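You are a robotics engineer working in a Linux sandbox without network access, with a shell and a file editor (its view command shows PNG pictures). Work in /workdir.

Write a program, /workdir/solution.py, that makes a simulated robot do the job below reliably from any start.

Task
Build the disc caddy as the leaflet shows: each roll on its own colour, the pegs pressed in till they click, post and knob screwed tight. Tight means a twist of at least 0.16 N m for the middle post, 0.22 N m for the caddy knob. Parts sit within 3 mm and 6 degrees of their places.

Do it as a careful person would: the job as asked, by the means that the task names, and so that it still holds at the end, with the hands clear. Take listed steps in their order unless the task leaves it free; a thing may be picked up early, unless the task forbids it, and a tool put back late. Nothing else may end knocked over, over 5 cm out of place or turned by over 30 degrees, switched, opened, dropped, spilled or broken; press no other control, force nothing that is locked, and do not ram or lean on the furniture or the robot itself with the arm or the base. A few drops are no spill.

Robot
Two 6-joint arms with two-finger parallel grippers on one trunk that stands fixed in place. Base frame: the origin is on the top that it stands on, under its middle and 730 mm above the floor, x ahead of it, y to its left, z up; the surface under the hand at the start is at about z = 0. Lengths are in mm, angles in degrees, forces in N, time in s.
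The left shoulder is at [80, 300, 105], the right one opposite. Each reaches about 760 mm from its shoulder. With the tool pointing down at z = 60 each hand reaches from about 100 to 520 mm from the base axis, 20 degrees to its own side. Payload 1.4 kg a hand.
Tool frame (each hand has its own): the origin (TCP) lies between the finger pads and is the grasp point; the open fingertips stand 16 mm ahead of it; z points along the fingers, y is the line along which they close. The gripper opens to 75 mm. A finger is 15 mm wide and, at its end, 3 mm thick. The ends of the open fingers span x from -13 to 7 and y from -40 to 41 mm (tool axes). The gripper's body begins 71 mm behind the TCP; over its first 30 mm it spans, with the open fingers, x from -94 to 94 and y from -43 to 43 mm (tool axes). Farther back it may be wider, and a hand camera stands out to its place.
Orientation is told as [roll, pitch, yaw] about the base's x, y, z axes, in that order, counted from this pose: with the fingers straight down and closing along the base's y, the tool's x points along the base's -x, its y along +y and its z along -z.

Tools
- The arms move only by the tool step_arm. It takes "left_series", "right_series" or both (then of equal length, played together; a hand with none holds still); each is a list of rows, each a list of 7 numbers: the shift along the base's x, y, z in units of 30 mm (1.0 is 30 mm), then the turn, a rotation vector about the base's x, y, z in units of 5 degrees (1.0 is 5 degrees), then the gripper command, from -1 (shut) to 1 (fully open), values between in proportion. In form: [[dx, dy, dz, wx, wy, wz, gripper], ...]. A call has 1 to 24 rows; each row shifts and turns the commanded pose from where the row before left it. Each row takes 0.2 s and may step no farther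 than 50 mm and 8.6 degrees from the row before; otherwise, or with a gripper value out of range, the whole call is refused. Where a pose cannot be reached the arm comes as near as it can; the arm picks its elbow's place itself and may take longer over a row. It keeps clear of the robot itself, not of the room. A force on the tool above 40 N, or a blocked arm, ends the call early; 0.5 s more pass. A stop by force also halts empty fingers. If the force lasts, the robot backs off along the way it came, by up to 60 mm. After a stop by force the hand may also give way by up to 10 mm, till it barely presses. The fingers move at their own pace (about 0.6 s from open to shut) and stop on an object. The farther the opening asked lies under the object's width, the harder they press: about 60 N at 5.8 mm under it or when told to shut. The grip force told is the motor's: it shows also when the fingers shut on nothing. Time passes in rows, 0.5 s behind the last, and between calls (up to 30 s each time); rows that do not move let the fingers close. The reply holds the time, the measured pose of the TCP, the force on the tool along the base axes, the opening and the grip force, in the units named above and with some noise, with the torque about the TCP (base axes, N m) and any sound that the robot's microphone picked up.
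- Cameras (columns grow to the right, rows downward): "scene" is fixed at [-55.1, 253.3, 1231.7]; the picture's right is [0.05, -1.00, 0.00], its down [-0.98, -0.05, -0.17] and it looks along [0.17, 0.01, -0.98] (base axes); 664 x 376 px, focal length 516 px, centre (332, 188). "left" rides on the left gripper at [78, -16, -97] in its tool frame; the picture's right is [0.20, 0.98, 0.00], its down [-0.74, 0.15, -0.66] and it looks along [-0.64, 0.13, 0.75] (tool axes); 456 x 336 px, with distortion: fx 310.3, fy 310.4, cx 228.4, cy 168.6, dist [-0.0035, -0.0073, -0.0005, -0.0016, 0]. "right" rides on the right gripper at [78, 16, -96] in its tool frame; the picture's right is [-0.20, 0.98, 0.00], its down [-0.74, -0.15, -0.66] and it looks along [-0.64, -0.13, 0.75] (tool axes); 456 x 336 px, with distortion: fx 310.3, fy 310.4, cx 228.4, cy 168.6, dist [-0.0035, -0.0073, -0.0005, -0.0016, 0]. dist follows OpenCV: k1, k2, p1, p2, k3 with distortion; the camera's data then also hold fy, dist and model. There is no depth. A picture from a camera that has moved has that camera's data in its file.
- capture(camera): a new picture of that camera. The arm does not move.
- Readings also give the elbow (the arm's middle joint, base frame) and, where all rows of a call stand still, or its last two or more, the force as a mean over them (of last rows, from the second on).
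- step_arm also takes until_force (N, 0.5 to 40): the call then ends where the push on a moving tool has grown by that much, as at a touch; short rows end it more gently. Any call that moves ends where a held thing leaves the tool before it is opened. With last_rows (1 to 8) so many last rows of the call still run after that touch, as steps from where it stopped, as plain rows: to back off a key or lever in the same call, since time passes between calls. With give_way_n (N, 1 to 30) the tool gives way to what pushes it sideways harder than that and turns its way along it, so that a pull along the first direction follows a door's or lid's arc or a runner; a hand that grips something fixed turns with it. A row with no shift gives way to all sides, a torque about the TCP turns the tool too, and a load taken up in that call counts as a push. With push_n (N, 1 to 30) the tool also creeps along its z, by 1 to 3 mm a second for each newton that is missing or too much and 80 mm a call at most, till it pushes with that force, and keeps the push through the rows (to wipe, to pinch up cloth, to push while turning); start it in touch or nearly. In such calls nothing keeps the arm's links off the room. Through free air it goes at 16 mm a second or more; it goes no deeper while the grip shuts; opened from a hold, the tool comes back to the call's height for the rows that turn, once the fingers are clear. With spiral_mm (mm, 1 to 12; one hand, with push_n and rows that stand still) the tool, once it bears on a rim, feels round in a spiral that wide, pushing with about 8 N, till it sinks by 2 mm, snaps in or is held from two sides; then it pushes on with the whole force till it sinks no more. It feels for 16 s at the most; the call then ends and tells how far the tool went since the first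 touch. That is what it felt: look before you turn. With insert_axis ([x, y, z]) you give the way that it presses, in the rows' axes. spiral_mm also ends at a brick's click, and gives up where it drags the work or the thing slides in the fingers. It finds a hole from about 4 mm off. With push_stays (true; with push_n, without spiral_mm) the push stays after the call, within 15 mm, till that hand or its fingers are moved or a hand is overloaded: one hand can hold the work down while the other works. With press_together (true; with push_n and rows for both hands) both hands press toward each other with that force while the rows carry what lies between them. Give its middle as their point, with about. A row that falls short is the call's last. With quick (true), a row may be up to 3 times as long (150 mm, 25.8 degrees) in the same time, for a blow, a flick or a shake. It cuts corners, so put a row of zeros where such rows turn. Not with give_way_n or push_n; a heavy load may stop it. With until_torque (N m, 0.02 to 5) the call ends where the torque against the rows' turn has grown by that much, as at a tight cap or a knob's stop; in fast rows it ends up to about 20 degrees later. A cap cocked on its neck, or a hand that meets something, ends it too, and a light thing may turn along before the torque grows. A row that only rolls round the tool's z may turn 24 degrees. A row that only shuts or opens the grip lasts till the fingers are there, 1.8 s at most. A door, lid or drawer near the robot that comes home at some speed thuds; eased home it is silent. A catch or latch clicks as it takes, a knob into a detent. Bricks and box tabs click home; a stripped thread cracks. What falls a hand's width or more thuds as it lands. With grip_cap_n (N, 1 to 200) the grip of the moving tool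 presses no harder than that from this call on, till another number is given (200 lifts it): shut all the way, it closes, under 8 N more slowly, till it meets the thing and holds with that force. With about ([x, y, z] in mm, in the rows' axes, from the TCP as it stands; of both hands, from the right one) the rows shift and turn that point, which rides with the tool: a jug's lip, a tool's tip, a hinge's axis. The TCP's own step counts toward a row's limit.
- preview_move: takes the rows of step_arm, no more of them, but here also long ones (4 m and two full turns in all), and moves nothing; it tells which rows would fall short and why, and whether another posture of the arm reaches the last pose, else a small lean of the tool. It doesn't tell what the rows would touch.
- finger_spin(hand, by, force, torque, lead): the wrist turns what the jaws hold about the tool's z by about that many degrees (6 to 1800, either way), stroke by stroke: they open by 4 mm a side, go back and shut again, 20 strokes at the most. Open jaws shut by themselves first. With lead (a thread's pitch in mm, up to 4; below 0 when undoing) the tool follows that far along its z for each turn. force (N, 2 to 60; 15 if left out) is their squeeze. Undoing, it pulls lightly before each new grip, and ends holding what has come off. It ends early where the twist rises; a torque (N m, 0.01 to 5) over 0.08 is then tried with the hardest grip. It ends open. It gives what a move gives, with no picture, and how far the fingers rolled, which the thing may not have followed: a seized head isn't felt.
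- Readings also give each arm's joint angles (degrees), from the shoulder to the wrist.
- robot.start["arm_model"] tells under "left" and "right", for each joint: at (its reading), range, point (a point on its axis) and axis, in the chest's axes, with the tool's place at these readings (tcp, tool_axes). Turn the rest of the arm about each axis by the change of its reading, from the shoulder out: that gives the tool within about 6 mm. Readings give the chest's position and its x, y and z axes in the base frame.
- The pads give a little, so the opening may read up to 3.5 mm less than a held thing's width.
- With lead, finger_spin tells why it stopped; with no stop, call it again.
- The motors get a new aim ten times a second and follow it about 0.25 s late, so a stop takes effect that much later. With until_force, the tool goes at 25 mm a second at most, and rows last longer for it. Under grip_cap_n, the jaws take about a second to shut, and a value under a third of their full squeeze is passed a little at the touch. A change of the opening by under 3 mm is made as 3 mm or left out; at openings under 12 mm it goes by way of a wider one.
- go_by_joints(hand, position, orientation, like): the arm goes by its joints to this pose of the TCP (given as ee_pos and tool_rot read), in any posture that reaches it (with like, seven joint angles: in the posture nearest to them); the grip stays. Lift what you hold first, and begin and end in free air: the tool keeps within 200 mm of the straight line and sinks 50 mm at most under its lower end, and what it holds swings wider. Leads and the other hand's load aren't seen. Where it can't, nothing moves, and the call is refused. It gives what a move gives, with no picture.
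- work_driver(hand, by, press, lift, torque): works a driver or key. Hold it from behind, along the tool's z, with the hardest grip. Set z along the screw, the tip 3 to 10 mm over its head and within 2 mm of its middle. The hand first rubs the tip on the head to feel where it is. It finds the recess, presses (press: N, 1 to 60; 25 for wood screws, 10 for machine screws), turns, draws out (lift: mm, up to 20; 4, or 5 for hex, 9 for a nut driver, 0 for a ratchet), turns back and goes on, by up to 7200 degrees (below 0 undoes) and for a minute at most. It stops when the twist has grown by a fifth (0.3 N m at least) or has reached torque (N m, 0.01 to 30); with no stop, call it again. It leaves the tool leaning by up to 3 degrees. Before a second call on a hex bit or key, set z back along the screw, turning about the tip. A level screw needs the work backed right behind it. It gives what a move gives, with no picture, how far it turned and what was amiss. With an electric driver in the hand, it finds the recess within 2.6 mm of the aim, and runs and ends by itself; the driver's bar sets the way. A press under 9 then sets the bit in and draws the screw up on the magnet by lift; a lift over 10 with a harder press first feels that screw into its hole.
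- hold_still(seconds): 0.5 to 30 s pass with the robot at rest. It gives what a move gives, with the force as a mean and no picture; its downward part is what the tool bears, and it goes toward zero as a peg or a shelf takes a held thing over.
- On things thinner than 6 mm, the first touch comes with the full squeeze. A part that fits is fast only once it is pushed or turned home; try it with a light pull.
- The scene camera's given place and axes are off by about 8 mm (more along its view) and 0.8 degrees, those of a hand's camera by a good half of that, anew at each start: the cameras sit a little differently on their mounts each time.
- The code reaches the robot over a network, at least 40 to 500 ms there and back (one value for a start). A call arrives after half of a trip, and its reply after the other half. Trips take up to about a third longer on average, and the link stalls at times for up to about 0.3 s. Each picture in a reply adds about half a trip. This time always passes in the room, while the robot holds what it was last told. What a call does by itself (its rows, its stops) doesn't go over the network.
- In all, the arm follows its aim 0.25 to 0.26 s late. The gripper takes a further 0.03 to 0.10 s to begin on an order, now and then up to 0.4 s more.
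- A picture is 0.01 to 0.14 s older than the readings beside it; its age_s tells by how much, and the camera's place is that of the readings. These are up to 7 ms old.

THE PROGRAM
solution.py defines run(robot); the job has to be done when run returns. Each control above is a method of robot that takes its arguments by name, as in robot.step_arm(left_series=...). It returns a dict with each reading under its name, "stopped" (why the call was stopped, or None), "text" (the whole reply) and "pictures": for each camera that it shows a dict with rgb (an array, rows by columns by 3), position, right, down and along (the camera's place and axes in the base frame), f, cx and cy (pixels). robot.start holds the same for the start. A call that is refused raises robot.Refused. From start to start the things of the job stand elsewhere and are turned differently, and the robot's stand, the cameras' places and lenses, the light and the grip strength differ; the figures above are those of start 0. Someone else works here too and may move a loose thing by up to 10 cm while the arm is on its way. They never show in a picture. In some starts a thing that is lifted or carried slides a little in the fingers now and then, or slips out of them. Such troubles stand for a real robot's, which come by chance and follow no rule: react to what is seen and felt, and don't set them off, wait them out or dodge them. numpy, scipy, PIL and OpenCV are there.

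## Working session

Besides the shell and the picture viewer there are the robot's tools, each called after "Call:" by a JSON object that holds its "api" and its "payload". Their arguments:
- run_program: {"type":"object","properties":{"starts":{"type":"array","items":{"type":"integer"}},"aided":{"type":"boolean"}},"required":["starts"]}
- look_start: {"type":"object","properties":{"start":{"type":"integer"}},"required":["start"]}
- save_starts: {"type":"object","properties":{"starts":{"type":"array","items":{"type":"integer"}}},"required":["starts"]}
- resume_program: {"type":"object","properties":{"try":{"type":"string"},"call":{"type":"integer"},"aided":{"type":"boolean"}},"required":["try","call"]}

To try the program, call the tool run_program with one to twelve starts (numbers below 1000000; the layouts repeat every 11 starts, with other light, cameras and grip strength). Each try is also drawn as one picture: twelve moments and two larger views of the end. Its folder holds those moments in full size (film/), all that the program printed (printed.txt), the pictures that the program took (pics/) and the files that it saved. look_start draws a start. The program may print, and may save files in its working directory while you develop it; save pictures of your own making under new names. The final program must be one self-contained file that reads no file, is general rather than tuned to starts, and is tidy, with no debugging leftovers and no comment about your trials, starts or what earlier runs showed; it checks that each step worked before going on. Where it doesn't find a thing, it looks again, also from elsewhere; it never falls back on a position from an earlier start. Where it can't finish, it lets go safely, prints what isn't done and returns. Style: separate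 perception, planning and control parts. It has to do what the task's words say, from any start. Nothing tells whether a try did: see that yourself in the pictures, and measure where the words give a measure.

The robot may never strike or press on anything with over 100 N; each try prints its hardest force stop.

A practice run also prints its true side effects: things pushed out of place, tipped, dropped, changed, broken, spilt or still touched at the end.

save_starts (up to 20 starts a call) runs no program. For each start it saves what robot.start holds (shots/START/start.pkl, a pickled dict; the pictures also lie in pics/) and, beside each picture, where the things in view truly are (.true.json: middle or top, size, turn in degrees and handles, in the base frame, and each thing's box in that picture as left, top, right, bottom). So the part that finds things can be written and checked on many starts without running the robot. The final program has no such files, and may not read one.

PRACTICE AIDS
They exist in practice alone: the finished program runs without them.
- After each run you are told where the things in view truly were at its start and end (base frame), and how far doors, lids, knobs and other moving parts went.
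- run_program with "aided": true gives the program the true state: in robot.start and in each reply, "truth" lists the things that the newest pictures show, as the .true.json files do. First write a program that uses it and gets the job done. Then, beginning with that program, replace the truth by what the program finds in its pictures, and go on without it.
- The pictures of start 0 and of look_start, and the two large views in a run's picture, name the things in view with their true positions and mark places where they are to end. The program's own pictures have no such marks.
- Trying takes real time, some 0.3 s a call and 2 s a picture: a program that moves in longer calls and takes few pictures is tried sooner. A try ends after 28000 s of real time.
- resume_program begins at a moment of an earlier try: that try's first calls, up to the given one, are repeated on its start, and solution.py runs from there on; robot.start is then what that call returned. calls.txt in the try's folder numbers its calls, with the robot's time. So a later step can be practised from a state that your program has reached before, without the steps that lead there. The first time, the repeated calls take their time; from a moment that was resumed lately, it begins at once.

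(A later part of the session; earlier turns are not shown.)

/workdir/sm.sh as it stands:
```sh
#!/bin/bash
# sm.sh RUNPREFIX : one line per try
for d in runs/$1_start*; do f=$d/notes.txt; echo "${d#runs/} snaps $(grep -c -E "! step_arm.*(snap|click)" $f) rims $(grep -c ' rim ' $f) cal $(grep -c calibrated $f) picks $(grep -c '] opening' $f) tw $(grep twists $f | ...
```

Call:
{"api": "run_program", "payload": {"starts": [73,74,75,76,77,78,79,80,81,82,83,84]}}

```text
start 73: the program ran to its end; ended at 1441 s after 957 calls; force stops 0; side effects: none; picture: runs/048_start73/film.png
truly, at the start (base frame, mm): caddy base middle [281.0, 265.0, 18.0], turned -92.0 degrees; disc roll middle [305.0, 21.0, 24.0], turned 81.0 degrees; disc roll middle [94.0, 136.0, 24.0], turned 126.0 degrees; disc roll middle [303.0, 98.0, 24.0], turned 82.0 degrees; disc roll middle [195.0, -8.0, 24.0], turned 98.0 degrees; disc roll middle [392.0, 84.0, 24.0], turned 108.0 degrees; caddy lid middle [406.0, 522.0, 13.0], turned 89.0 degrees; brass collar middle [399.0, 4.0, 8.0], turned 110.0 degrees; guide peg middle [151.0, 477.0, 48.0], turned 69.0 degrees; middle post middle [319.0, -95.0, 72.0], turned 92.0 degrees; caddy knob middle [183.0, -99.0, 19.0], turned 108.0 degrees; blossom disc middle [381.0, -288.0, 35.0], turned -90.0 degrees; blossom disc middle [343.0, -288.0, 35.0], turned -90.0 degrees; blossom disc middle [305.0, -288.0, 35.0], turned -90.0 degrees; blossom rack middle [305.0, -288.0, 12.0], turned -90.0 degrees; blossom disc middle [267.0, -288.0, 35.0], turned -90.0 degrees
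truly, at the end (base frame, mm): caddy base middle [281.0, 265.0, 18.0], turned -92.0 degrees; disc roll middle [223.0, 269.0, 46.0], turned -2.0 degrees; disc roll middle [261.0, 211.0, 46.0], turned 168.0 degrees; disc roll middle [326.0, 229.0, 46.0], turned 122.0 degrees; disc roll middle [329.0, 296.0, 46.0], turned 162.0 degrees; disc roll middle [266.0, 320.0, 46.0], turned -153.0 degrees; caddy lid middle [281.0, 266.0, 127.0], turned 46.0 degrees; brass collar middle [280.0, 266.0, 148.0], turned 147.0 degrees; guide peg middle [365.0, 293.0, 64.0], turned 80.0 degrees; guide peg middle [333.0, 194.0, 64.0], turned -8.0 degrees; guide peg middle [229.0, 194.0, 64.0], turned -31.0 degrees; guide peg middle [197.0, 293.0, 64.0], turned -66.0 degrees; guide peg middle [281.0, 354.0, 64.0], turned 10.0 degrees; guide peg middle [363.0, 232.0, 65.0], turned 46.0 degrees; guide peg middle [274.0, 177.0, 64.0], turned -21.0 degrees; guide peg middle [195.0, 244.0, 64.0], turned 69.0 degrees
Trouble: the green roll is not where it was
The caddy is built.

start 74: the program ran to its end; ended at 1470 s after 885 calls; force stops 0; side effects: none; picture: runs/048_start74/film.png
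truly, at the start (base frame, mm): caddy base middle [283.0, 153.0, 18.0], turned -83.0 degrees; disc roll middle [295.0, -97.0, 24.0], turned 89.0 degrees; disc roll middle [106.0, 83.0, 24.0], turned 96.0 degrees; disc roll middle [264.0, -15.0, 24.0], turned 115.0 degrees; disc roll middle [159.0, -103.0, 24.0], turned 69.0 degrees; disc roll middle [368.0, -12.0, 24.0], turned 88.0 degrees; caddy lid middle [419.0, 441.0, 13.0], turned 86.0 degrees; brass collar middle [385.0, -79.0, 8.0], turned 109.0 degrees; guide peg middle [146.0, 507.0, 48.0], turned 112.0 degrees; guide peg middle [161.0, 470.0, 48.0], turned 112.0 degrees; guide peg middle [207.0, 359.0, 48.0], turned 112.0 degrees; guide peg middle [190.0, 525.0, 48.0], turned 112.0 degrees; guide peg middle [205.0, 488.0, 48.0], turned 112.0 degrees; guide peg middle [236.0, 414.0, 48.0], turned 112.0 degrees; guide peg middle [251.0, 377.0, 48.0], turned 112.0 degrees; middle post middle [316.0, -195.0, 72.0], turned 84.0 degrees
truly, at the end (base frame, mm): caddy base middle [283.0, 152.0, 18.0], turned -82.0 degrees; disc roll middle [225.0, 145.0, 46.0], turned 15.0 degrees; disc roll middle [272.0, 95.0, 46.0], turned 113.0 degrees; disc roll middle [333.0, 125.0, 46.0], turned 104.0 degrees; disc roll middle [323.0, 193.0, 46.0], turned 148.0 degrees; disc roll middle [257.0, 205.0, 46.0], turned -153.0 degrees; caddy lid middle [283.0, 152.0, 127.0], turned 34.0 degrees; brass collar middle [283.0, 153.0, 148.0], turned 126.0 degrees; guide peg middle [327.0, 229.0, 64.0], turned 80.0 degrees; guide peg middle [224.0, 218.0, 64.0], turned 52.0 degrees; guide peg middle [202.0, 116.0, 64.0], turned 1.0 degrees; guide peg middle [292.0, 64.0, 65.0], turned -11.0 degrees; guide peg middle [369.0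, 134.0, 65.0], turned 18.0 degrees; guide peg middle [361.0, 194.0, 65.0], turned 114.0 degrees; guide peg middle [267.0, 239.0, 64.0], turned 46.0 degrees; guide peg middle [195.0, 164.0, 64.0], turned 1.0 degrees
The caddy is built.

start 75: the program ran to its end; ended at 1445 s after 1069 calls; force stops 0; side effects: none; picture: runs/048_start75/film.png
truly, at the start (base frame, mm): caddy base middle [260.0, 47.0, 18.0], turned -88.0 degrees; disc roll middle [294.0, -179.0, 24.0], turned 75.0 degrees; disc roll middle [154.0, -114.0, 24.0], turned 102.0 degrees; disc roll middle [291.0, -107.0, 24.0], turned 88.0 degrees; disc roll middle [168.0, -195.0, 24.0], turned 83.0 degrees; disc roll middle [396.0, -104.0, 24.0], turned 94.0 degrees; caddy lid middle [482.0, 301.0, 13.0], turned 99.0 degrees; brass collar middle [375.0, -166.0, 8.0], turned 85.0 degrees; guide peg middle [200.0, 376.0, 48.0], turned 74.0 degrees; guide peg middle [189.0, 338.0, 48.0], turned 74.0 degrees; guide peg middle [177.0, 299.0, 48.0], turned 74.0 degrees; guide peg middle [166.0, 261.0, 48.0], turned 74.0 degrees; guide peg middle [155.0, 222.0, 48.0], turned 74.0 degrees; guide peg middle [246.0, 362.0, 48.0], turned 74.0 degrees; guide peg middle [235.0, 324.0, 48.0], turned 74.0 degrees; guide peg middle [223.0, 286.0, 48.0], turned 74.0 degrees
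truly, at the end (base frame, mm): caddy base middle [260.0, 47.0, 18.0], turned -89.0 degrees; disc roll middle [202.0, 47.0, 46.0], turned 149.0 degrees; disc roll middle [244.0, -7.0, 46.0], turned 50.0 degrees; disc roll middle [308.0, 15.0, 46.0], turned 74.0 degrees; disc roll middle [307.0, 81.0, 46.0], turned 86.0 degrees; disc roll middle [241.0, 102.0, 46.0], turned 110.0 degrees; caddy lid middle [260.0, 47.0, 127.0], turned 42.0 degrees; brass collar middle [260.0, 47.0, 148.0], turned 129.0 degrees; guide peg middle [343.0, 79.0, 64.0], turned -47.0 degrees; guide peg middle [317.0, -21.0, 64.0], turned 13.0 degrees; guide peg middle [213.0, -28.0, 64.0], turned -38.0 degrees; guide peg middle [175.0, 69.0, 64.0], turned -31.0 degrees; guide peg middle [255.0, 135.0, 64.0], turned 118.0 degrees; guide peg middle [344.0, 19.0, 64.0], turned -101.0 degrees; guide peg middle [260.0, -41.0, 64.0], turned -20.0 degrees; guide peg middle [176.0, 21.0, 64.0], turned -18.0 degrees
Trouble: the green roll is not where it was
Trouble: the lid is not where it was
The caddy is built.

start 76: the program ran to its end; ended at 1244 s after 867 calls; force stops 0; side effects: none; picture: runs/048_start76/film.png
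truly, at the start (base frame, mm): caddy base middle [297.0, 262.0, 18.0], turned -93.0 degrees; disc roll middle [290.0, 10.0, 24.0], turned 77.0 degrees; disc roll middle [125.0, 133.0, 24.0], turned 101.0 degrees; disc roll middle [273.0, 84.0, 24.0], turned 86.0 degrees; disc roll middle [187.0, 2.0, 24.0], turned 50.0 degrees; disc roll middle [384.0, 95.0, 24.0], turned 72.0 degrees; caddy lid middle [433.0, 531.0, 13.0], turned 90.0 degrees; brass collar middle [352.0, -2.0, 8.0], turned 79.0 degrees; guide peg middle [158.0, 474.0, 48.0], turned 108.0 degrees; guide peg middle [167.0, 603.0, 48.0], turned 108.0 degrees; guide peg middle [179.0, 565.0, 48.0], turned 108.0 degrees; guide peg middle [191.0, 527.0, 48.0], turned 108.0 degrees; guide peg middle [204.0, 489.0, 48.0], turned 108.0 degrees; middle post middle [436.0, -24.0, 72.0], turned 111.0 degrees; caddy knob middle [132.0, -75.0, 19.0], turned 62.0 degrees; blossom disc middle [381.0, -288.0, 35.0], turned -90.0 degrees
truly, at the end (base frame, mm): caddy base middle [297.0, 262.0, 18.0], turned -93.0 degrees; disc roll middle [238.0, 265.0, 46.0], turned 0.0 degrees; disc roll middle [276.0, 207.0, 46.0], turned 129.0 degrees; disc roll middle [340.0, 225.0, 46.0], turned 133.0 degrees; disc roll middle [344.0, 293.0, 46.0], turned 118.0 degrees; disc roll middle [281.0, 317.0, 46.0], turned 170.0 degrees; caddy lid middle [296.0, 262.0, 127.0], turned 50.0 degrees; brass collar middle [296.0, 262.0, 148.0], turned 116.0 degrees; guide peg middle [347.0, 190.0, 64.0], turned 21.0 degrees; guide peg middle [243.0, 192.0, 64.0], turned -1.0 degrees; guide peg middle [213.0, 291.0, 64.0], turned -18.0 degrees; guide peg middle [298.0, 350.0, 64.0], turned 47.0 degrees; guide peg middle [355.0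, 328.0, 64.0], turned 62.0 degrees; guide peg middle [381.0, 288.0, 64.0], turned 79.0 degrees; guide peg middle [378.0, 227.0, 64.0], turned 43.0 degrees; guide peg middle [289.0, 174.0, 64.0], turned 17.0 degrees
The caddy is built.

start 77: the program ran to its end; ended at 1225 s after 899 calls; force stops 0; side effects: none; picture: runs/048_start77/film.png
truly, at the start (base frame, mm): caddy base middle [283.0, 427.0, 18.0], turned -92.0 degrees; disc roll middle [227.0, 147.0, 24.0], turned 96.0 degrees; disc roll middle [172.0, 244.0, 24.0], turned 96.0 degrees; disc roll middle [243.0, 248.0, 24.0], turned 85.0 degrees; disc roll middle [114.0, 126.0, 24.0], turned 86.0 degrees; disc roll middle [351.0, 251.0, 24.0], turned 100.0 degrees; caddy lid middle [321.0, 715.0, 13.0], turned 97.0 degrees; brass collar middle [365.0, 179.0, 8.0], turned 81.0 degrees; guide peg middle [72.0, 715.0, 48.0], turned 90.0 degrees; guide peg middle [72.0, 675.0, 48.0], turned 90.0 degrees; guide peg middle [72.0, 635.0, 48.0], turned 90.0 degrees; guide peg middle [72.0, 595.0, 48.0], turned 90.0 degrees; guide peg middle [120.0, 715.0, 48.0], turned 90.0 degrees; guide peg middle [120.0, 675.0, 48.0], turned 90.0 degrees; guide peg middle [120.0, 635.0, 48.0], turned 90.0 degrees; guide peg middle [120.0, 595.0, 48.0], turned 90.0 degrees
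truly, at the end (base frame, mm): caddy base middle [283.0, 427.0, 18.0], turned -92.0 degrees; disc roll middle [225.0, 429.0, 46.0], turned 127.0 degrees; disc roll middle [263.0, 372.0, 46.0], turned 104.0 degrees; disc roll middle [328.0, 390.0, 46.0], turned 105.0 degrees; disc roll middle [331.0, 458.0, 46.0], turned 161.0 degrees; disc roll middle [267.0, 483.0, 46.0], turned 178.0 degrees; caddy lid middle [283.0, 427.0, 127.0], turned 69.0 degrees; brass collar middle [283.0, 427.0, 148.0], turned 140.0 degrees; guide peg middle [335.0, 355.0, 64.0], turned -76.0 degrees; guide peg middle [231.0, 356.0, 64.0], turned 14.0 degrees; guide peg middle [199.0, 455.0, 64.0], turned 52.0 degrees; guide peg middle [340.0, 494.0, 64.0], turned 23.0 degrees; guide peg middle [237.0, 502.0, 64.0], turned 57.0 degrees; guide peg middle [367.0, 454.0, 64.0], turned -59.0 degrees; guide peg middle [365.0, 393.0, 64.0], turned 15.0 degrees; guide peg middle [276.0, 339.0, 64.0], turned 21.0 degrees
The caddy is built.

start 78: the program ran to its end; ended at 1514 s after 911 calls; force stops 0; side effects: none; picture: runs/048_start78/film.png
truly, at the start (base frame, mm): caddy base middle [271.0, 271.0, 18.0], turned -95.0 degrees; disc roll middle [274.0, -3.0, 24.0], turned 86.0 degrees; disc roll middle [100.0, 146.0, 24.0], turned 88.0 degrees; disc roll middle [259.0, 116.0, 24.0], turned 91.0 degrees; disc roll middle [122.0, 42.0, 24.0], turned 100.0 degrees; disc roll middle [364.0, 59.0, 24.0], turned 64.0 degrees; caddy lid middle [434.0, 539.0, 13.0], turned 82.0 degrees; brass collar middle [376.0, -11.0, 8.0], turned 64.0 degrees; guide peg middle [171.0, 600.0, 48.0], turned 96.0 degrees; guide peg middle [175.0, 561.0, 48.0], turned 96.0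 degrees; guide peg middle [179.0, 521.0, 48.0], turned 96.0 degrees; guide peg middle [219.0, 605.0, 48.0], turned 96.0 degrees; guide peg middle [223.0, 565.0, 48.0], turned 96.0 degrees; middle post middle [372.0, -87.0, 72.0], turned 75.0 degrees; caddy knob middle [248.0, -73.0, 19.0], turned 87.0 degrees; blossom disc middle [381.0, -288.0, 35.0], turned -90.0 degrees
truly, at the end (base frame, mm): caddy base middle [270.0, 271.0, 18.0], turned -95.0 degrees; disc roll middle [212.0, 275.0, 46.0], turned 7.0 degrees; disc roll middle [248.0, 219.0, 46.0], turned 125.0 degrees; disc roll middle [314.0, 233.0, 46.0], turned 134.0 degrees; disc roll middle [320.0, 301.0, 46.0], turned 171.0 degrees; disc roll middle [257.0, 327.0, 46.0], turned 165.0 degrees; caddy lid middle [270.0, 271.0, 127.0], turned 42.0 degrees; brass collar middle [271.0, 271.0, 148.0], turned 103.0 degrees; guide peg middle [319.0, 197.0, 64.0], turned 64.0 degrees; guide peg middle [215.0, 203.0, 64.0], turned 38.0 degrees; guide peg middle [188.0, 303.0, 64.0], turned -29.0 degrees; guide peg middle [275.0, 359.0, 64.0], turned 41.0 degrees; guide peg middle [356.0, 294.0, 64.0], turned 76.0 degrees; guide peg middle [350.0, 234.0, 64.0], turned 35.0 degrees; guide peg middle [260.0, 184.0, 64.0], turned 14.0 degrees; guide peg middle [184.0, 254.0, 64.0], turned -7.0 degrees
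The caddy is built.

start 79: the program ran to its end; ended at 536 s after 311 calls; force stops 0; side effects: roll white is still touched; picture: runs/048_start79/film.png
truly, at the start (base frame, mm): caddy base middle [322.0, 357.0, 18.0], turned -95.0 degrees; disc roll middle [296.0, 115.0, 24.0], turned 97.0 degrees; disc roll middle [134.0, 224.0, 24.0], turned 99.0 degrees; disc roll middle [214.0, 187.0, 24.0], turned 93.0 degrees; disc roll middle [107.0, 121.0, 24.0], turned 54.0 degrees; disc roll middle [320.0, 184.0, 24.0], turned 91.0 degrees; caddy lid middle [427.0, 602.0, 13.0], turned 86.0 degrees; brass collar middle [354.0, 70.0, 8.0], turned 82.0 degrees; guide peg middle [164.0, 708.0, 48.0], turned 75.0 degrees; guide peg middle [154.0, 670.0, 48.0], turned 75.0 degrees; guide peg middle [144.0, 631.0, 48.0], turned 75.0 degrees; guide peg middle [133.0, 593.0, 48.0], turned 75.0 degrees; guide peg middle [123.0, 554.0, 48.0], turned 75.0 degrees; guide peg middle [211.0, 696.0, 48.0], turned 75.0 degrees; guide peg middle [200.0, 657.0, 48.0], turned 75.0 degrees; guide peg middle [190.0, 619.0, 48.0], turned 75.0 degrees
truly, at the end (base frame, mm): caddy base middle [322.0, 357.0, 18.0], turned -95.0 degrees; disc roll middle [263.0, 362.0, 46.0], turned -89.0 degrees; disc roll middle [138.0, 222.0, 39.0], turned 99.0 degrees; disc roll middle [366.0, 319.0, 46.0], turned 162.0 degrees; disc roll middle [107.0, 121.0, 24.0], turned 54.0 degrees; disc roll middle [309.0, 414.0, 46.0], turned 138.0 degrees; caddy lid middle [427.0, 602.0, 13.0], turned 86.0 degrees; brass collar middle [354.0, 70.0, 8.0], turned 82.0 degrees; guide peg middle [164.0, 708.0, 48.0], turned 75.0 degrees; guide peg middle [154.0, 670.0, 48.0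], turned 75.0 degrees; guide peg middle [144.0, 631.0, 48.0], turned 75.0 degrees; guide peg middle [133.0, 593.0, 48.0], turned 75.0 degrees; guide peg middle [123.0, 554.0, 48.0], turned 75.0 degrees; guide peg middle [211.0, 696.0, 48.0], turned 75.0 degrees; guide peg middle [200.0, 657.0, 48.0], turned 75.0 degrees; guide peg middle [190.0, 619.0, 48.0], turned 75.0 degrees
Trouble: no clear way to a pose
Trouble: no clear way to a pose
Trouble: no clear way to a pose
Trouble: no clear way to a pose
Trouble: no clear way to a pose
Trouble: no clear way to a pose
Trouble: no clear way to a pose
Trouble: no clear way to a pose
Trouble: giving up after too many attempts at one step
Trouble: no clear way to a pose
Trouble: no clear way to a pose
Trouble: no clear way to a pose
Trouble: no clear way to a pose
Trouble: no clear way to a pose
Trouble: no clear way to a pose
Trouble: no clear way to a pose
Trouble: no clear way to a pose
Trouble: no clear way to a pose
Trouble: no clear way to a pose
Not done: green roll, white roll, peg, peg, peg, peg, peg, peg, peg, peg, peg, peg, lid, collar, knob

start 80: the program ran to its end; ended at 1298 s after 871 calls; force stops 0; side effects: none; picture: runs/048_start80/film.png
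truly, at the start (base frame, mm): caddy base middle [297.0, 276.0, 18.0], turned -91.0 degrees; disc roll middle [321.0, 17.0, 24.0], turned 86.0 degrees; disc roll middle [115.0, 109.0, 24.0], turned 126.0 degrees; disc roll middle [290.0, 112.0, 24.0], turned 83.0 degrees; disc roll middle [209.0, 62.0, 24.0], turned 102.0 degrees; disc roll middle [372.0, 121.0, 24.0], turned 73.0 degrees; caddy lid middle [401.0, 532.0, 13.0], turned 95.0 degrees; brass collar middle [393.0, 35.0, 8.0], turned 101.0 degrees; guide peg middle [146.0, 588.0, 48.0], turned 95.0 degrees; guide peg middle [149.0, 548.0, 48.0], turned 95.0 degrees; guide peg middle [153.0, 508.0, 48.0], turned 95.0 degrees; guide peg middle [156.0, 468.0, 48.0], turned 95.0 degrees; guide peg middle [160.0, 429.0, 48.0], turned 95.0 degrees; guide peg middle [194.0, 592.0, 48.0], turned 95.0 degrees; guide peg middle [197.0, 552.0, 48.0], turned 95.0 degrees; guide peg middle [201.0, 512.0, 48.0], turned 95.0 degrees
truly, at the end (base frame, mm): caddy base middle [296.0, 276.0, 18.0], turned -92.0 degrees; disc roll middle [238.0, 278.0, 46.0], turned 7.0 degrees; disc roll middle [277.0, 223.0, 46.0], turned 132.0 degrees; disc roll middle [342.0, 242.0, 46.0], turned 126.0 degrees; disc roll middle [344.0, 309.0, 46.0], turned 167.0 degrees; disc roll middle [281.0, 332.0, 46.0], turned 172.0 degrees; caddy lid middle [297.0, 277.0, 127.0], turned 54.0 degrees; brass collar middle [297.0, 277.0, 148.0], turned 135.0 degrees; guide peg middle [349.0, 205.0, 65.0], turned 19.0 degrees; guide peg middle [245.0, 204.0, 64.0], turned 31.0 degrees; guide peg middle [212.0, 303.0, 64.0], turned -35.0 degrees; guide peg middle [296.0, 365.0, 64.0], turned 40.0 degrees; guide peg middle [353.0, 344.0,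 64.0], turned 17.0 degrees; guide peg middle [380.0, 304.0, 64.0], turned 46.0 degrees; guide peg middle [379.0, 244.0, 64.0], turned 34.0 degrees; guide peg middle [291.0, 188.0, 64.0], turned 7.0 degrees
The caddy is built.

start 81: the program ran to its end; ended at 1357 s after 898 calls; force stops 0; side effects: none; picture: runs/048_start81/film.png
truly, at the start (base frame, mm): caddy base middle [318.0, 265.0, 18.0], turned -88.0 degrees; disc roll middle [307.0, -5.0, 24.0], turned 89.0 degrees; disc roll middle [124.0, 135.0, 24.0], turned 84.0 degrees; disc roll middle [205.0, 107.0, 24.0], turned 104.0 degrees; disc roll middle [221.0, -4.0, 24.0], turned 100.0 degrees; disc roll middle [295.0, 74.0, 24.0], turned 96.0 degrees; caddy lid middle [432.0, 516.0, 13.0], turned 93.0 degrees; brass collar middle [397.0, 6.0, 8.0], turned 122.0 degrees; guide peg middle [171.0, 592.0, 48.0], turned 66.0 degrees; guide peg middle [155.0, 556.0, 48.0], turned 66.0 degrees; guide peg middle [138.0, 519.0, 48.0], turned 66.0 degrees; guide peg middle [122.0, 483.0, 48.0], turned 66.0 degrees; guide peg middle [105.0, 447.0, 48.0], turned 66.0 degrees; guide peg middle [215.0, 573.0, 48.0], turned 66.0 degrees; guide peg middle [199.0, 536.0, 48.0], turned 66.0 degrees; guide peg middle [182.0, 500.0, 48.0], turned 66.0 degrees
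truly, at the end (base frame, mm): caddy base middle [318.0, 265.0, 18.0], turned -88.0 degrees; disc roll middle [261.0, 263.0, 46.0], turned 8.0 degrees; disc roll middle [301.0, 210.0, 46.0], turned 122.0 degrees; disc roll middle [366.0, 231.0, 46.0], turned 83.0 degrees; disc roll middle [363.0, 300.0, 46.0], turned 161.0 degrees; disc roll middle [298.0, 320.0, 46.0], turned -147.0 degrees; caddy lid middle [318.0, 265.0, 127.0], turned 54.0 degrees; brass collar middle [317.0, 265.0, 148.0], turned 155.0 degrees; guide peg middle [399.0, 298.0, 64.0], turned -99.0 degrees; guide peg middle [311.0, 353.0, 64.0], turned 5.0 degrees; guide peg middle [232.0, 286.0, 64.0], turned -69.0 degrees; guide peg middle [271.0, 190.0, 64.0], turned -41.0 degrees; guide peg middle [375.0, 197.0, 64.0], turned -69.0 degrees; guide peg middle [369.0, 336.0, 64.0], turned 14.0 degrees; guide peg middle [266.0, 336.0, 64.0], turned 2.0 degrees; guide peg middle [234.0, 238.0, 64.0], turned -19.0 degrees
Trouble: the pink roll is not where it was
The caddy is built.

start 82: the program ran to its end; ended at 1257 s after 913 calls; force stops 0; side effects: none; picture: runs/048_start82/film.png
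truly, at the start (base frame, mm): caddy base middle [298.0, 257.0, 18.0], turned -81.0 degrees; disc roll middle [337.0, -38.0, 24.0], turned 119.0 degrees; disc roll middle [122.0, 160.0, 24.0], turned 117.0 degrees; disc roll middle [252.0, 74.0, 24.0], turned 88.0 degrees; disc roll middle [156.0, 62.0, 24.0], turned 56.0 degrees; disc roll middle [370.0, 69.0, 24.0], turned 111.0 degrees; caddy lid middle [414.0, 531.0, 13.0], turned 82.0 degrees; brass collar middle [436.0, 86.0, 8.0], turned 100.0 degrees; guide peg middle [184.0, 581.0, 48.0], turned 58.0 degrees; guide peg middle [163.0, 548.0, 48.0], turned 58.0 degrees; guide peg middle [141.0, 514.0, 48.0], turned 58.0 degrees; guide peg middle [120.0, 480.0, 48.0], turned 58.0 degrees; guide peg middle [225.0, 556.0, 48.0], turned 58.0 degrees; guide peg middle [203.0, 522.0, 48.0], turned 58.0 degrees; guide peg middle [182.0, 488.0, 48.0], turned 58.0 degrees; guide peg middle [160.0, 454.0, 48.0], turned 58.0 degrees
truly, at the end (base frame, mm): caddy base middle [298.0, 257.0, 18.0], turned -81.0 degrees; disc roll middle [240.0, 248.0, 46.0], turned 40.0 degrees; disc roll middle [290.0, 200.0, 46.0], turned 158.0 degrees; disc roll middle [349.0, 231.0, 46.0], turned 153.0 degrees; disc roll middle [339.0, 298.0, 46.0], turned 125.0 degrees; disc roll middle [271.0, 307.0, 46.0], turned -136.0 degrees; caddy lid middle [298.0, 256.0, 127.0], turned 40.0 degrees; brass collar middle [298.0, 256.0, 148.0], turned 101.0 degrees; guide peg middle [375.0, 300.0, 64.0], turned 6.0 degrees; guide peg middle [362.0, 197.0, 64.0], turned -28.0 degrees; guide peg middle [261.0, 177.0, 64.0], turned -41.0 degrees; guide peg middle [210.0, 268.0, 64.0], turned -70.0 degrees; guide peg middle [281.0, 343.0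, 64.0], turned -41.0 degrees; guide peg middle [384.0, 240.0, 64.0], turned 17.0 degrees; guide peg middle [308.0, 169.0, 64.0], turned -24.0 degrees; guide peg middle [218.0, 220.0, 64.0], turned -24.0 degrees
The caddy is built.

start 83: the program ran to its end; ended at 1272 s after 1047 calls; force stops 0; side effects: none; picture: runs/048_start83/film.png
truly, at the start (base frame, mm): caddy base middle [248.0, 312.0, 18.0], turned -97.0 degrees; disc roll middle [270.0, 44.0, 24.0], turned 84.0 degrees; disc roll middle [156.0, 136.0, 24.0], turned 78.0 degrees; disc roll middle [254.0, 148.0, 24.0], turned 94.0 degrees; disc roll middle [190.0, 52.0, 24.0], turned 84.0 degrees; disc roll middle [374.0, 140.0, 24.0], turned 101.0 degrees; caddy lid middle [385.0, 576.0, 13.0], turned 86.0 degrees; brass collar middle [352.0, 52.0, 8.0], turned 107.0 degrees; guide peg middle [95.0, 658.0, 48.0], turned 104.0 degrees; guide peg middle [105.0, 619.0, 48.0], turned 104.0 degrees; guide peg middle [114.0, 581.0, 48.0], turned 104.0 degrees; guide peg middle [124.0, 542.0, 48.0], turned 104.0 degrees; guide peg middle [134.0, 503.0, 48.0], turned 104.0 degrees; guide peg middle [141.0, 670.0, 48.0], turned 104.0 degrees; guide peg middle [151.0, 631.0, 48.0], turned 104.0 degrees; guide peg middle [161.0, 592.0, 48.0], turned 104.0 degrees
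truly, at the end (base frame, mm): caddy base middle [248.0, 312.0, 18.0], turned -97.0 degrees; disc roll middle [190.0, 319.0, 46.0], turned -97.0 degrees; disc roll middle [224.0, 259.0, 46.0], turned 63.0 degrees; disc roll middle [291.0, 272.0, 46.0], turned 131.0 degrees; disc roll middle [299.0, 339.0, 46.0], turned 141.0 degrees; disc roll middle [238.0, 369.0, 46.0], turned -171.0 degrees; caddy lid middle [249.0, 312.0, 127.0], turned 49.0 degrees; brass collar middle [249.0, 312.0, 148.0], turned 159.0 degrees; guide peg middle [311.0, 374.0, 64.0], turned 111.0 degrees; guide peg middle [208.0, 391.0, 64.0], turned 53.0 degrees; guide peg middle [161.0, 299.0, 64.0], turned -21.0 degrees; guide peg middle [234.0, 225.0, 64.0], turned 5.0 degrees; guide peg middle [327.0, 272.0, 64.0], turned 33.0 degrees; guide peg middle [334.0, 332.0, 64.0], turned -72.0 degrees; guide peg middle [256.0, 400.0, 64.0], turned 111.0 degrees; guide peg middle [167.0, 347.0, 65.0], turned 94.0 degrees
The caddy is built.

start 84: the program ran to its end; ended at 752 s after 437 calls; force stops 0; side effects: none; picture: runs/048_start84/film.png
truly, at the start (base frame, mm): caddy base middle [281.0, 265.0, 18.0], turned -92.0 degrees; disc roll middle [305.0, 21.0, 24.0], turned 81.0 degrees; disc roll middle [94.0, 136.0, 24.0], turned 126.0 degrees; disc roll middle [303.0, 98.0, 24.0], turned 82.0 degrees; disc roll middle [195.0, -8.0, 24.0], turned 98.0 degrees; disc roll middle [392.0, 84.0, 24.0], turned 108.0 degrees; caddy lid middle [406.0, 522.0, 13.0], turned 89.0 degrees; brass collar middle [399.0, 4.0, 8.0], turned 110.0 degrees; guide peg middle [208.0, 626.0, 48.0], turned 69.0 degrees; guide peg middle [194.0, 589.0, 48.0], turned 69.0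 degrees; guide peg middle [180.0, 552.0, 48.0], turned 69.0 degrees; guide peg middle [165.0, 514.0, 48.0], turned 69.0 degrees; guide peg middle [151.0, 477.0, 48.0], turned 69.0 degrees; guide peg middle [253.0, 609.0, 48.0], turned 69.0 degrees; guide peg middle [239.0, 572.0, 48.0], turned 69.0 degrees; middle post middle [319.0, -95.0, 72.0], turned 92.0 degrees
truly, at the end (base frame, mm): caddy base middle [281.0, 265.0, 18.0], turned -92.0 degrees; disc roll middle [305.0, 21.0, 24.0], turned 81.0 degrees; disc roll middle [94.0, 136.0, 24.0], turned 126.0 degrees; caddy lid middle [406.0, 522.0, 13.0], turned 89.0 degrees; brass collar middle [399.0, 4.0, 8.0], turned 110.0 degrees; guide peg middle [208.0, 626.0, 48.0], turned 69.0 degrees; guide peg middle [194.0, 589.0, 48.0], turned 69.0 degrees; guide peg middle [180.0, 552.0, 48.0], turned 69.0 degrees; guide peg middle [165.0, 514.0, 48.0], turned 69.0 degrees; guide peg middle [151.0, 477.0, 48.0], turned 69.0 degrees; guide peg middle [253.0, 609.0, 48.0], turned 69.0 degrees; guide peg middle [239.0, 572.0, 48.0], turned 69.0 degrees; guide peg middle [224.0, 534.0, 48.0], turned 69.0 degrees; guide peg middle [210.0, 497.0, 48.0], turned 69.0 degrees; guide peg middle [196.0, 460.0, 48.0], turned 69.0 degrees; middle post middle [261.0, 320.0, 39.0], turned 59.0 degrees
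Trouble: stopped on the way: stopped in row 4 (left hand): the held thing left the tool; the commanded pose is now the measured one
Trouble: the post is not found
Trouble: the post is not found
Trouble: the post is not found
Trouble: the post is not found
Trouble: the post is not found
Trouble: the post is not found
Trouble: the post is not found
Trouble: giving up after too many attempts at one step
Not done: post, green roll, blue roll, pink roll, white roll, yellow roll, peg, peg, peg, peg, peg, peg, peg, peg, peg, peg, lid, collar, knob
```

```bash
cd /workdir && ./sm.sh 048 | cut -c1-200; grep -n -A14 "===== white" runs/048_start79/notes.txt | cut -c1-200; sed -n 14,45p runs/048_start84/notes.txt | cut -c1-200
```

```text
048_start73 snaps 10 rims 3 cal 1 picks 19 tw 0.42 0.51  z 1.84 -0.3 0 [283 p50 t454] TROUBLE the green roll is not where it was 
048_start74 snaps 10 rims 3 cal 1 picks 19 tw  0.45  z 0.16 0.07 0 
048_start75 snaps 10 rims 1 cal 2 picks 21 tw 0.48   z -0.04 0.34 0 [310 p65 t486] TROUBLE the green roll is not where it was [813 p137 t1023] TROUBLE the lid is not where it was 
048_start76 snaps 10 rims 0 cal 1 picks 19 tw 0.67 0.49  z 0.16 0.07 0 
048_start77 snaps 10 rims 0 cal 1 picks 19 tw 0.49 0.52  z -0.23 -0.57 0 
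048_start78 snaps 10 rims 0 cal 1 picks 19 tw 0.46   z 0.55 0.39 0 
048_start79 snaps 0 rims 0 cal 1 picks 5 tw 0.42  z 0.66  0 [295 p50 t509] TROUBLE no clear way to a pose [297 p51 t512] TROUBLE no clear way to a pose [299 p52 t515] TROUBLE no clear way to a pose [3
048_start80 snaps 10 rims 0 cal 1 picks 19 tw  0.56  z 0.35 -0.56 0 
048_start81 snaps 10 rims 1 cal 1 picks 19 tw 0.48 0.47  z 0.11 0. 0 [172 p31 t315] TROUBLE the pink roll is not where it was 
048_start82 snaps 10 rims 5 cal 1 picks 19 tw    z -0.06 -0.04 0 
048_start83 snaps 10 rims 1 cal 1 picks 19 tw 0.37 0.43  z -0.04 -0.14 0 
048_start84 snaps 0 rims 0 cal 2 picks 1 tw  z   1 [69 p21 t128] TROUBLE stopped on the way: stopped in row 4 ( [138 p50 t237] TROUBLE the post is not found [189 p71 t324] TROUBLE the post is not foun
198:[269 p46 t466] ===== white roll
199-[270 p46 t466]   ! preview_move ['every row is in reach']
200-[271 p46 t466]   ! preview_move ["left hand would fall short: row 2, 3 (row 2: the arm would meet the robot's body; short by 18.0 mm and 1.0 degrees; no clear posture reaches the last pose from he
201-[272 p46 t466]   ! preview_move ['every row is in reach']
202-[273 p46 t466]   ! preview_move ["left hand would fall short: row 2, 3 (row 2: the arm would meet the robot's body; short by 19.0 mm and 1.0 degrees; no clear posture reaches the last pose from he
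203-[274 p46 t466]   ! preview_move ['every row is in reach']
204-[275 p46 t466]   ! preview_move ["left hand would fall short: row 2, 3 (row 2: the arm would meet the robot's body; short by 23.0 mm and 1.0 degrees; no clear posture reaches the last pose from he
205-[276 p46 t466]   ! preview_move ['every row is in reach']
206-[276 p46 t466] grip white roll -24 25
207-[277 p46 t466]   ! preview_move ["left hand would fall short: row 2, 3 (row 2: the arm would meet the robot's body; short by 23.0 mm and 1.0 degrees; no clear posture reaches the last pose from he
208-[278 p46 t466]   ! preview_move ['every row is in reach']
209-[282 p47 t483] locate white roll [ 2.43 -1.32  0.22] 0.95 138 0.55
210-[286 p48 t497] locate white roll [-6.13  5.3   1.64] 0.89 249 0.34
211-[288 p49 t500] locate white roll [0.41 0.81 1.75] 0.94 314 0.31
212-[288 p49 t500] grasp miss 3.8359753415932247 [-0.33 -0.19  0.28]
[54 p18 t84] ===== post
[54 p18 t84] grip post 16 40
[58 p19 t109] locate post [-3.94  2.81 -0.53] 0.99 137 0.71
[61 p20 t112] locate post [ 1.53  0.15 -0.72] 0.97 100 0.48
[63 p21 t116] locate post [ 0.25  1.35 -1.32] 0.93 231 0.67
[63 p21 t116] grasp miss 1.9255575692797844 [0.33 0.33 0.07]
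[63 p21 t116]   settle [ 1.25  1.36 -0.55] 0.47
[64 p21 t117]   settle [-0.01 -0.14 -1.17] 0.28
[65 p21 t118] opening 26.9 54.3 held [20.48 -0.22 84.12]
[66 p21 t120] first stroke 95.6388856562598 -114.3611143437402
[66 p21 t120] bring post 1 twist 60
[69 p21 t128]   ! step_arm ['heard: thud', 'stopped in row 4 (left hand): the held thing left the tool; the commanded pose is now the measured one']
[69 p21 t128] TROUBLE stopped on the way: stopped in row 4 (left hand): the held thing left the tool; the commanded pose is now the measured one
[77 p24 t140] search post [(190.0, 418.0, 0.16), (157.0, 426.0, 0.08)]
[99 p34 t178] search post [(250.0, -432.0, 0.16), (330.0, -430.0, 0.14)]
[117 p42 t203] calibrated right 5 [ 0.12  0.98 -0.03  0.28  1.32 -7.1  -0.    0.01  0.32  0.08  0.04  0.03] [281.92 261.3   -0.05] [2.4  0.36 2.12 1.76 2.13]
[138 p50 t237] search post [(235.0, -408.0, 0.21), (228.0, -445.0, 0.16)]
[138 p50 t237] TROUBLE the post is not found
[146 p53 t251] search post [(181.0, 422.0, 0.15), (138.0, 425.0, 0.09)]
[168 p63 t288] search post [(250.0, -438.0, 0.16), (332.0, -432.0, 0.15)]
[189 p71 t324] search post [(235.0, -408.0, 0.21), (160.0, 405.0, 0.15)]
[189 p71 t324] TROUBLE the post is not found
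[196 p74 t337] search post [(173.0, 425.0, 0.15), (138.0, 425.0, 0.09)]
[218 p84 t374] search post [(250.0, -435.0, 0.16), (332.0, -432.0, 0.14)]
[239 p92 t410] search post [(232.0, -408.0, 0.21), (228.0, -448.0, 0.16)]
[239 p92 t410] TROUBLE the post is not found
[246 p95 t422] search post [(183.0, 422.0, 0.17), (138.0, 425.0, 0.11)]
[268 p105 t460] search post [(250.0, -435.0, 0.17), (282.0, -432.0, 0.14)]
[289 p113 t495] search post [(235.0, -408.0, 0.2), (225.0, -495.0, 0.18)]
[289 p113 t495] TROUBLE the post is not found
[296 p116 t508] search post [(181.0, 422.0, 0.19), (151.0, 425.0, 0.11)]
[318 p126 t545] search post [(252.0, -435.0, 0.15), (332.0, -428.0, 0.14)]
```

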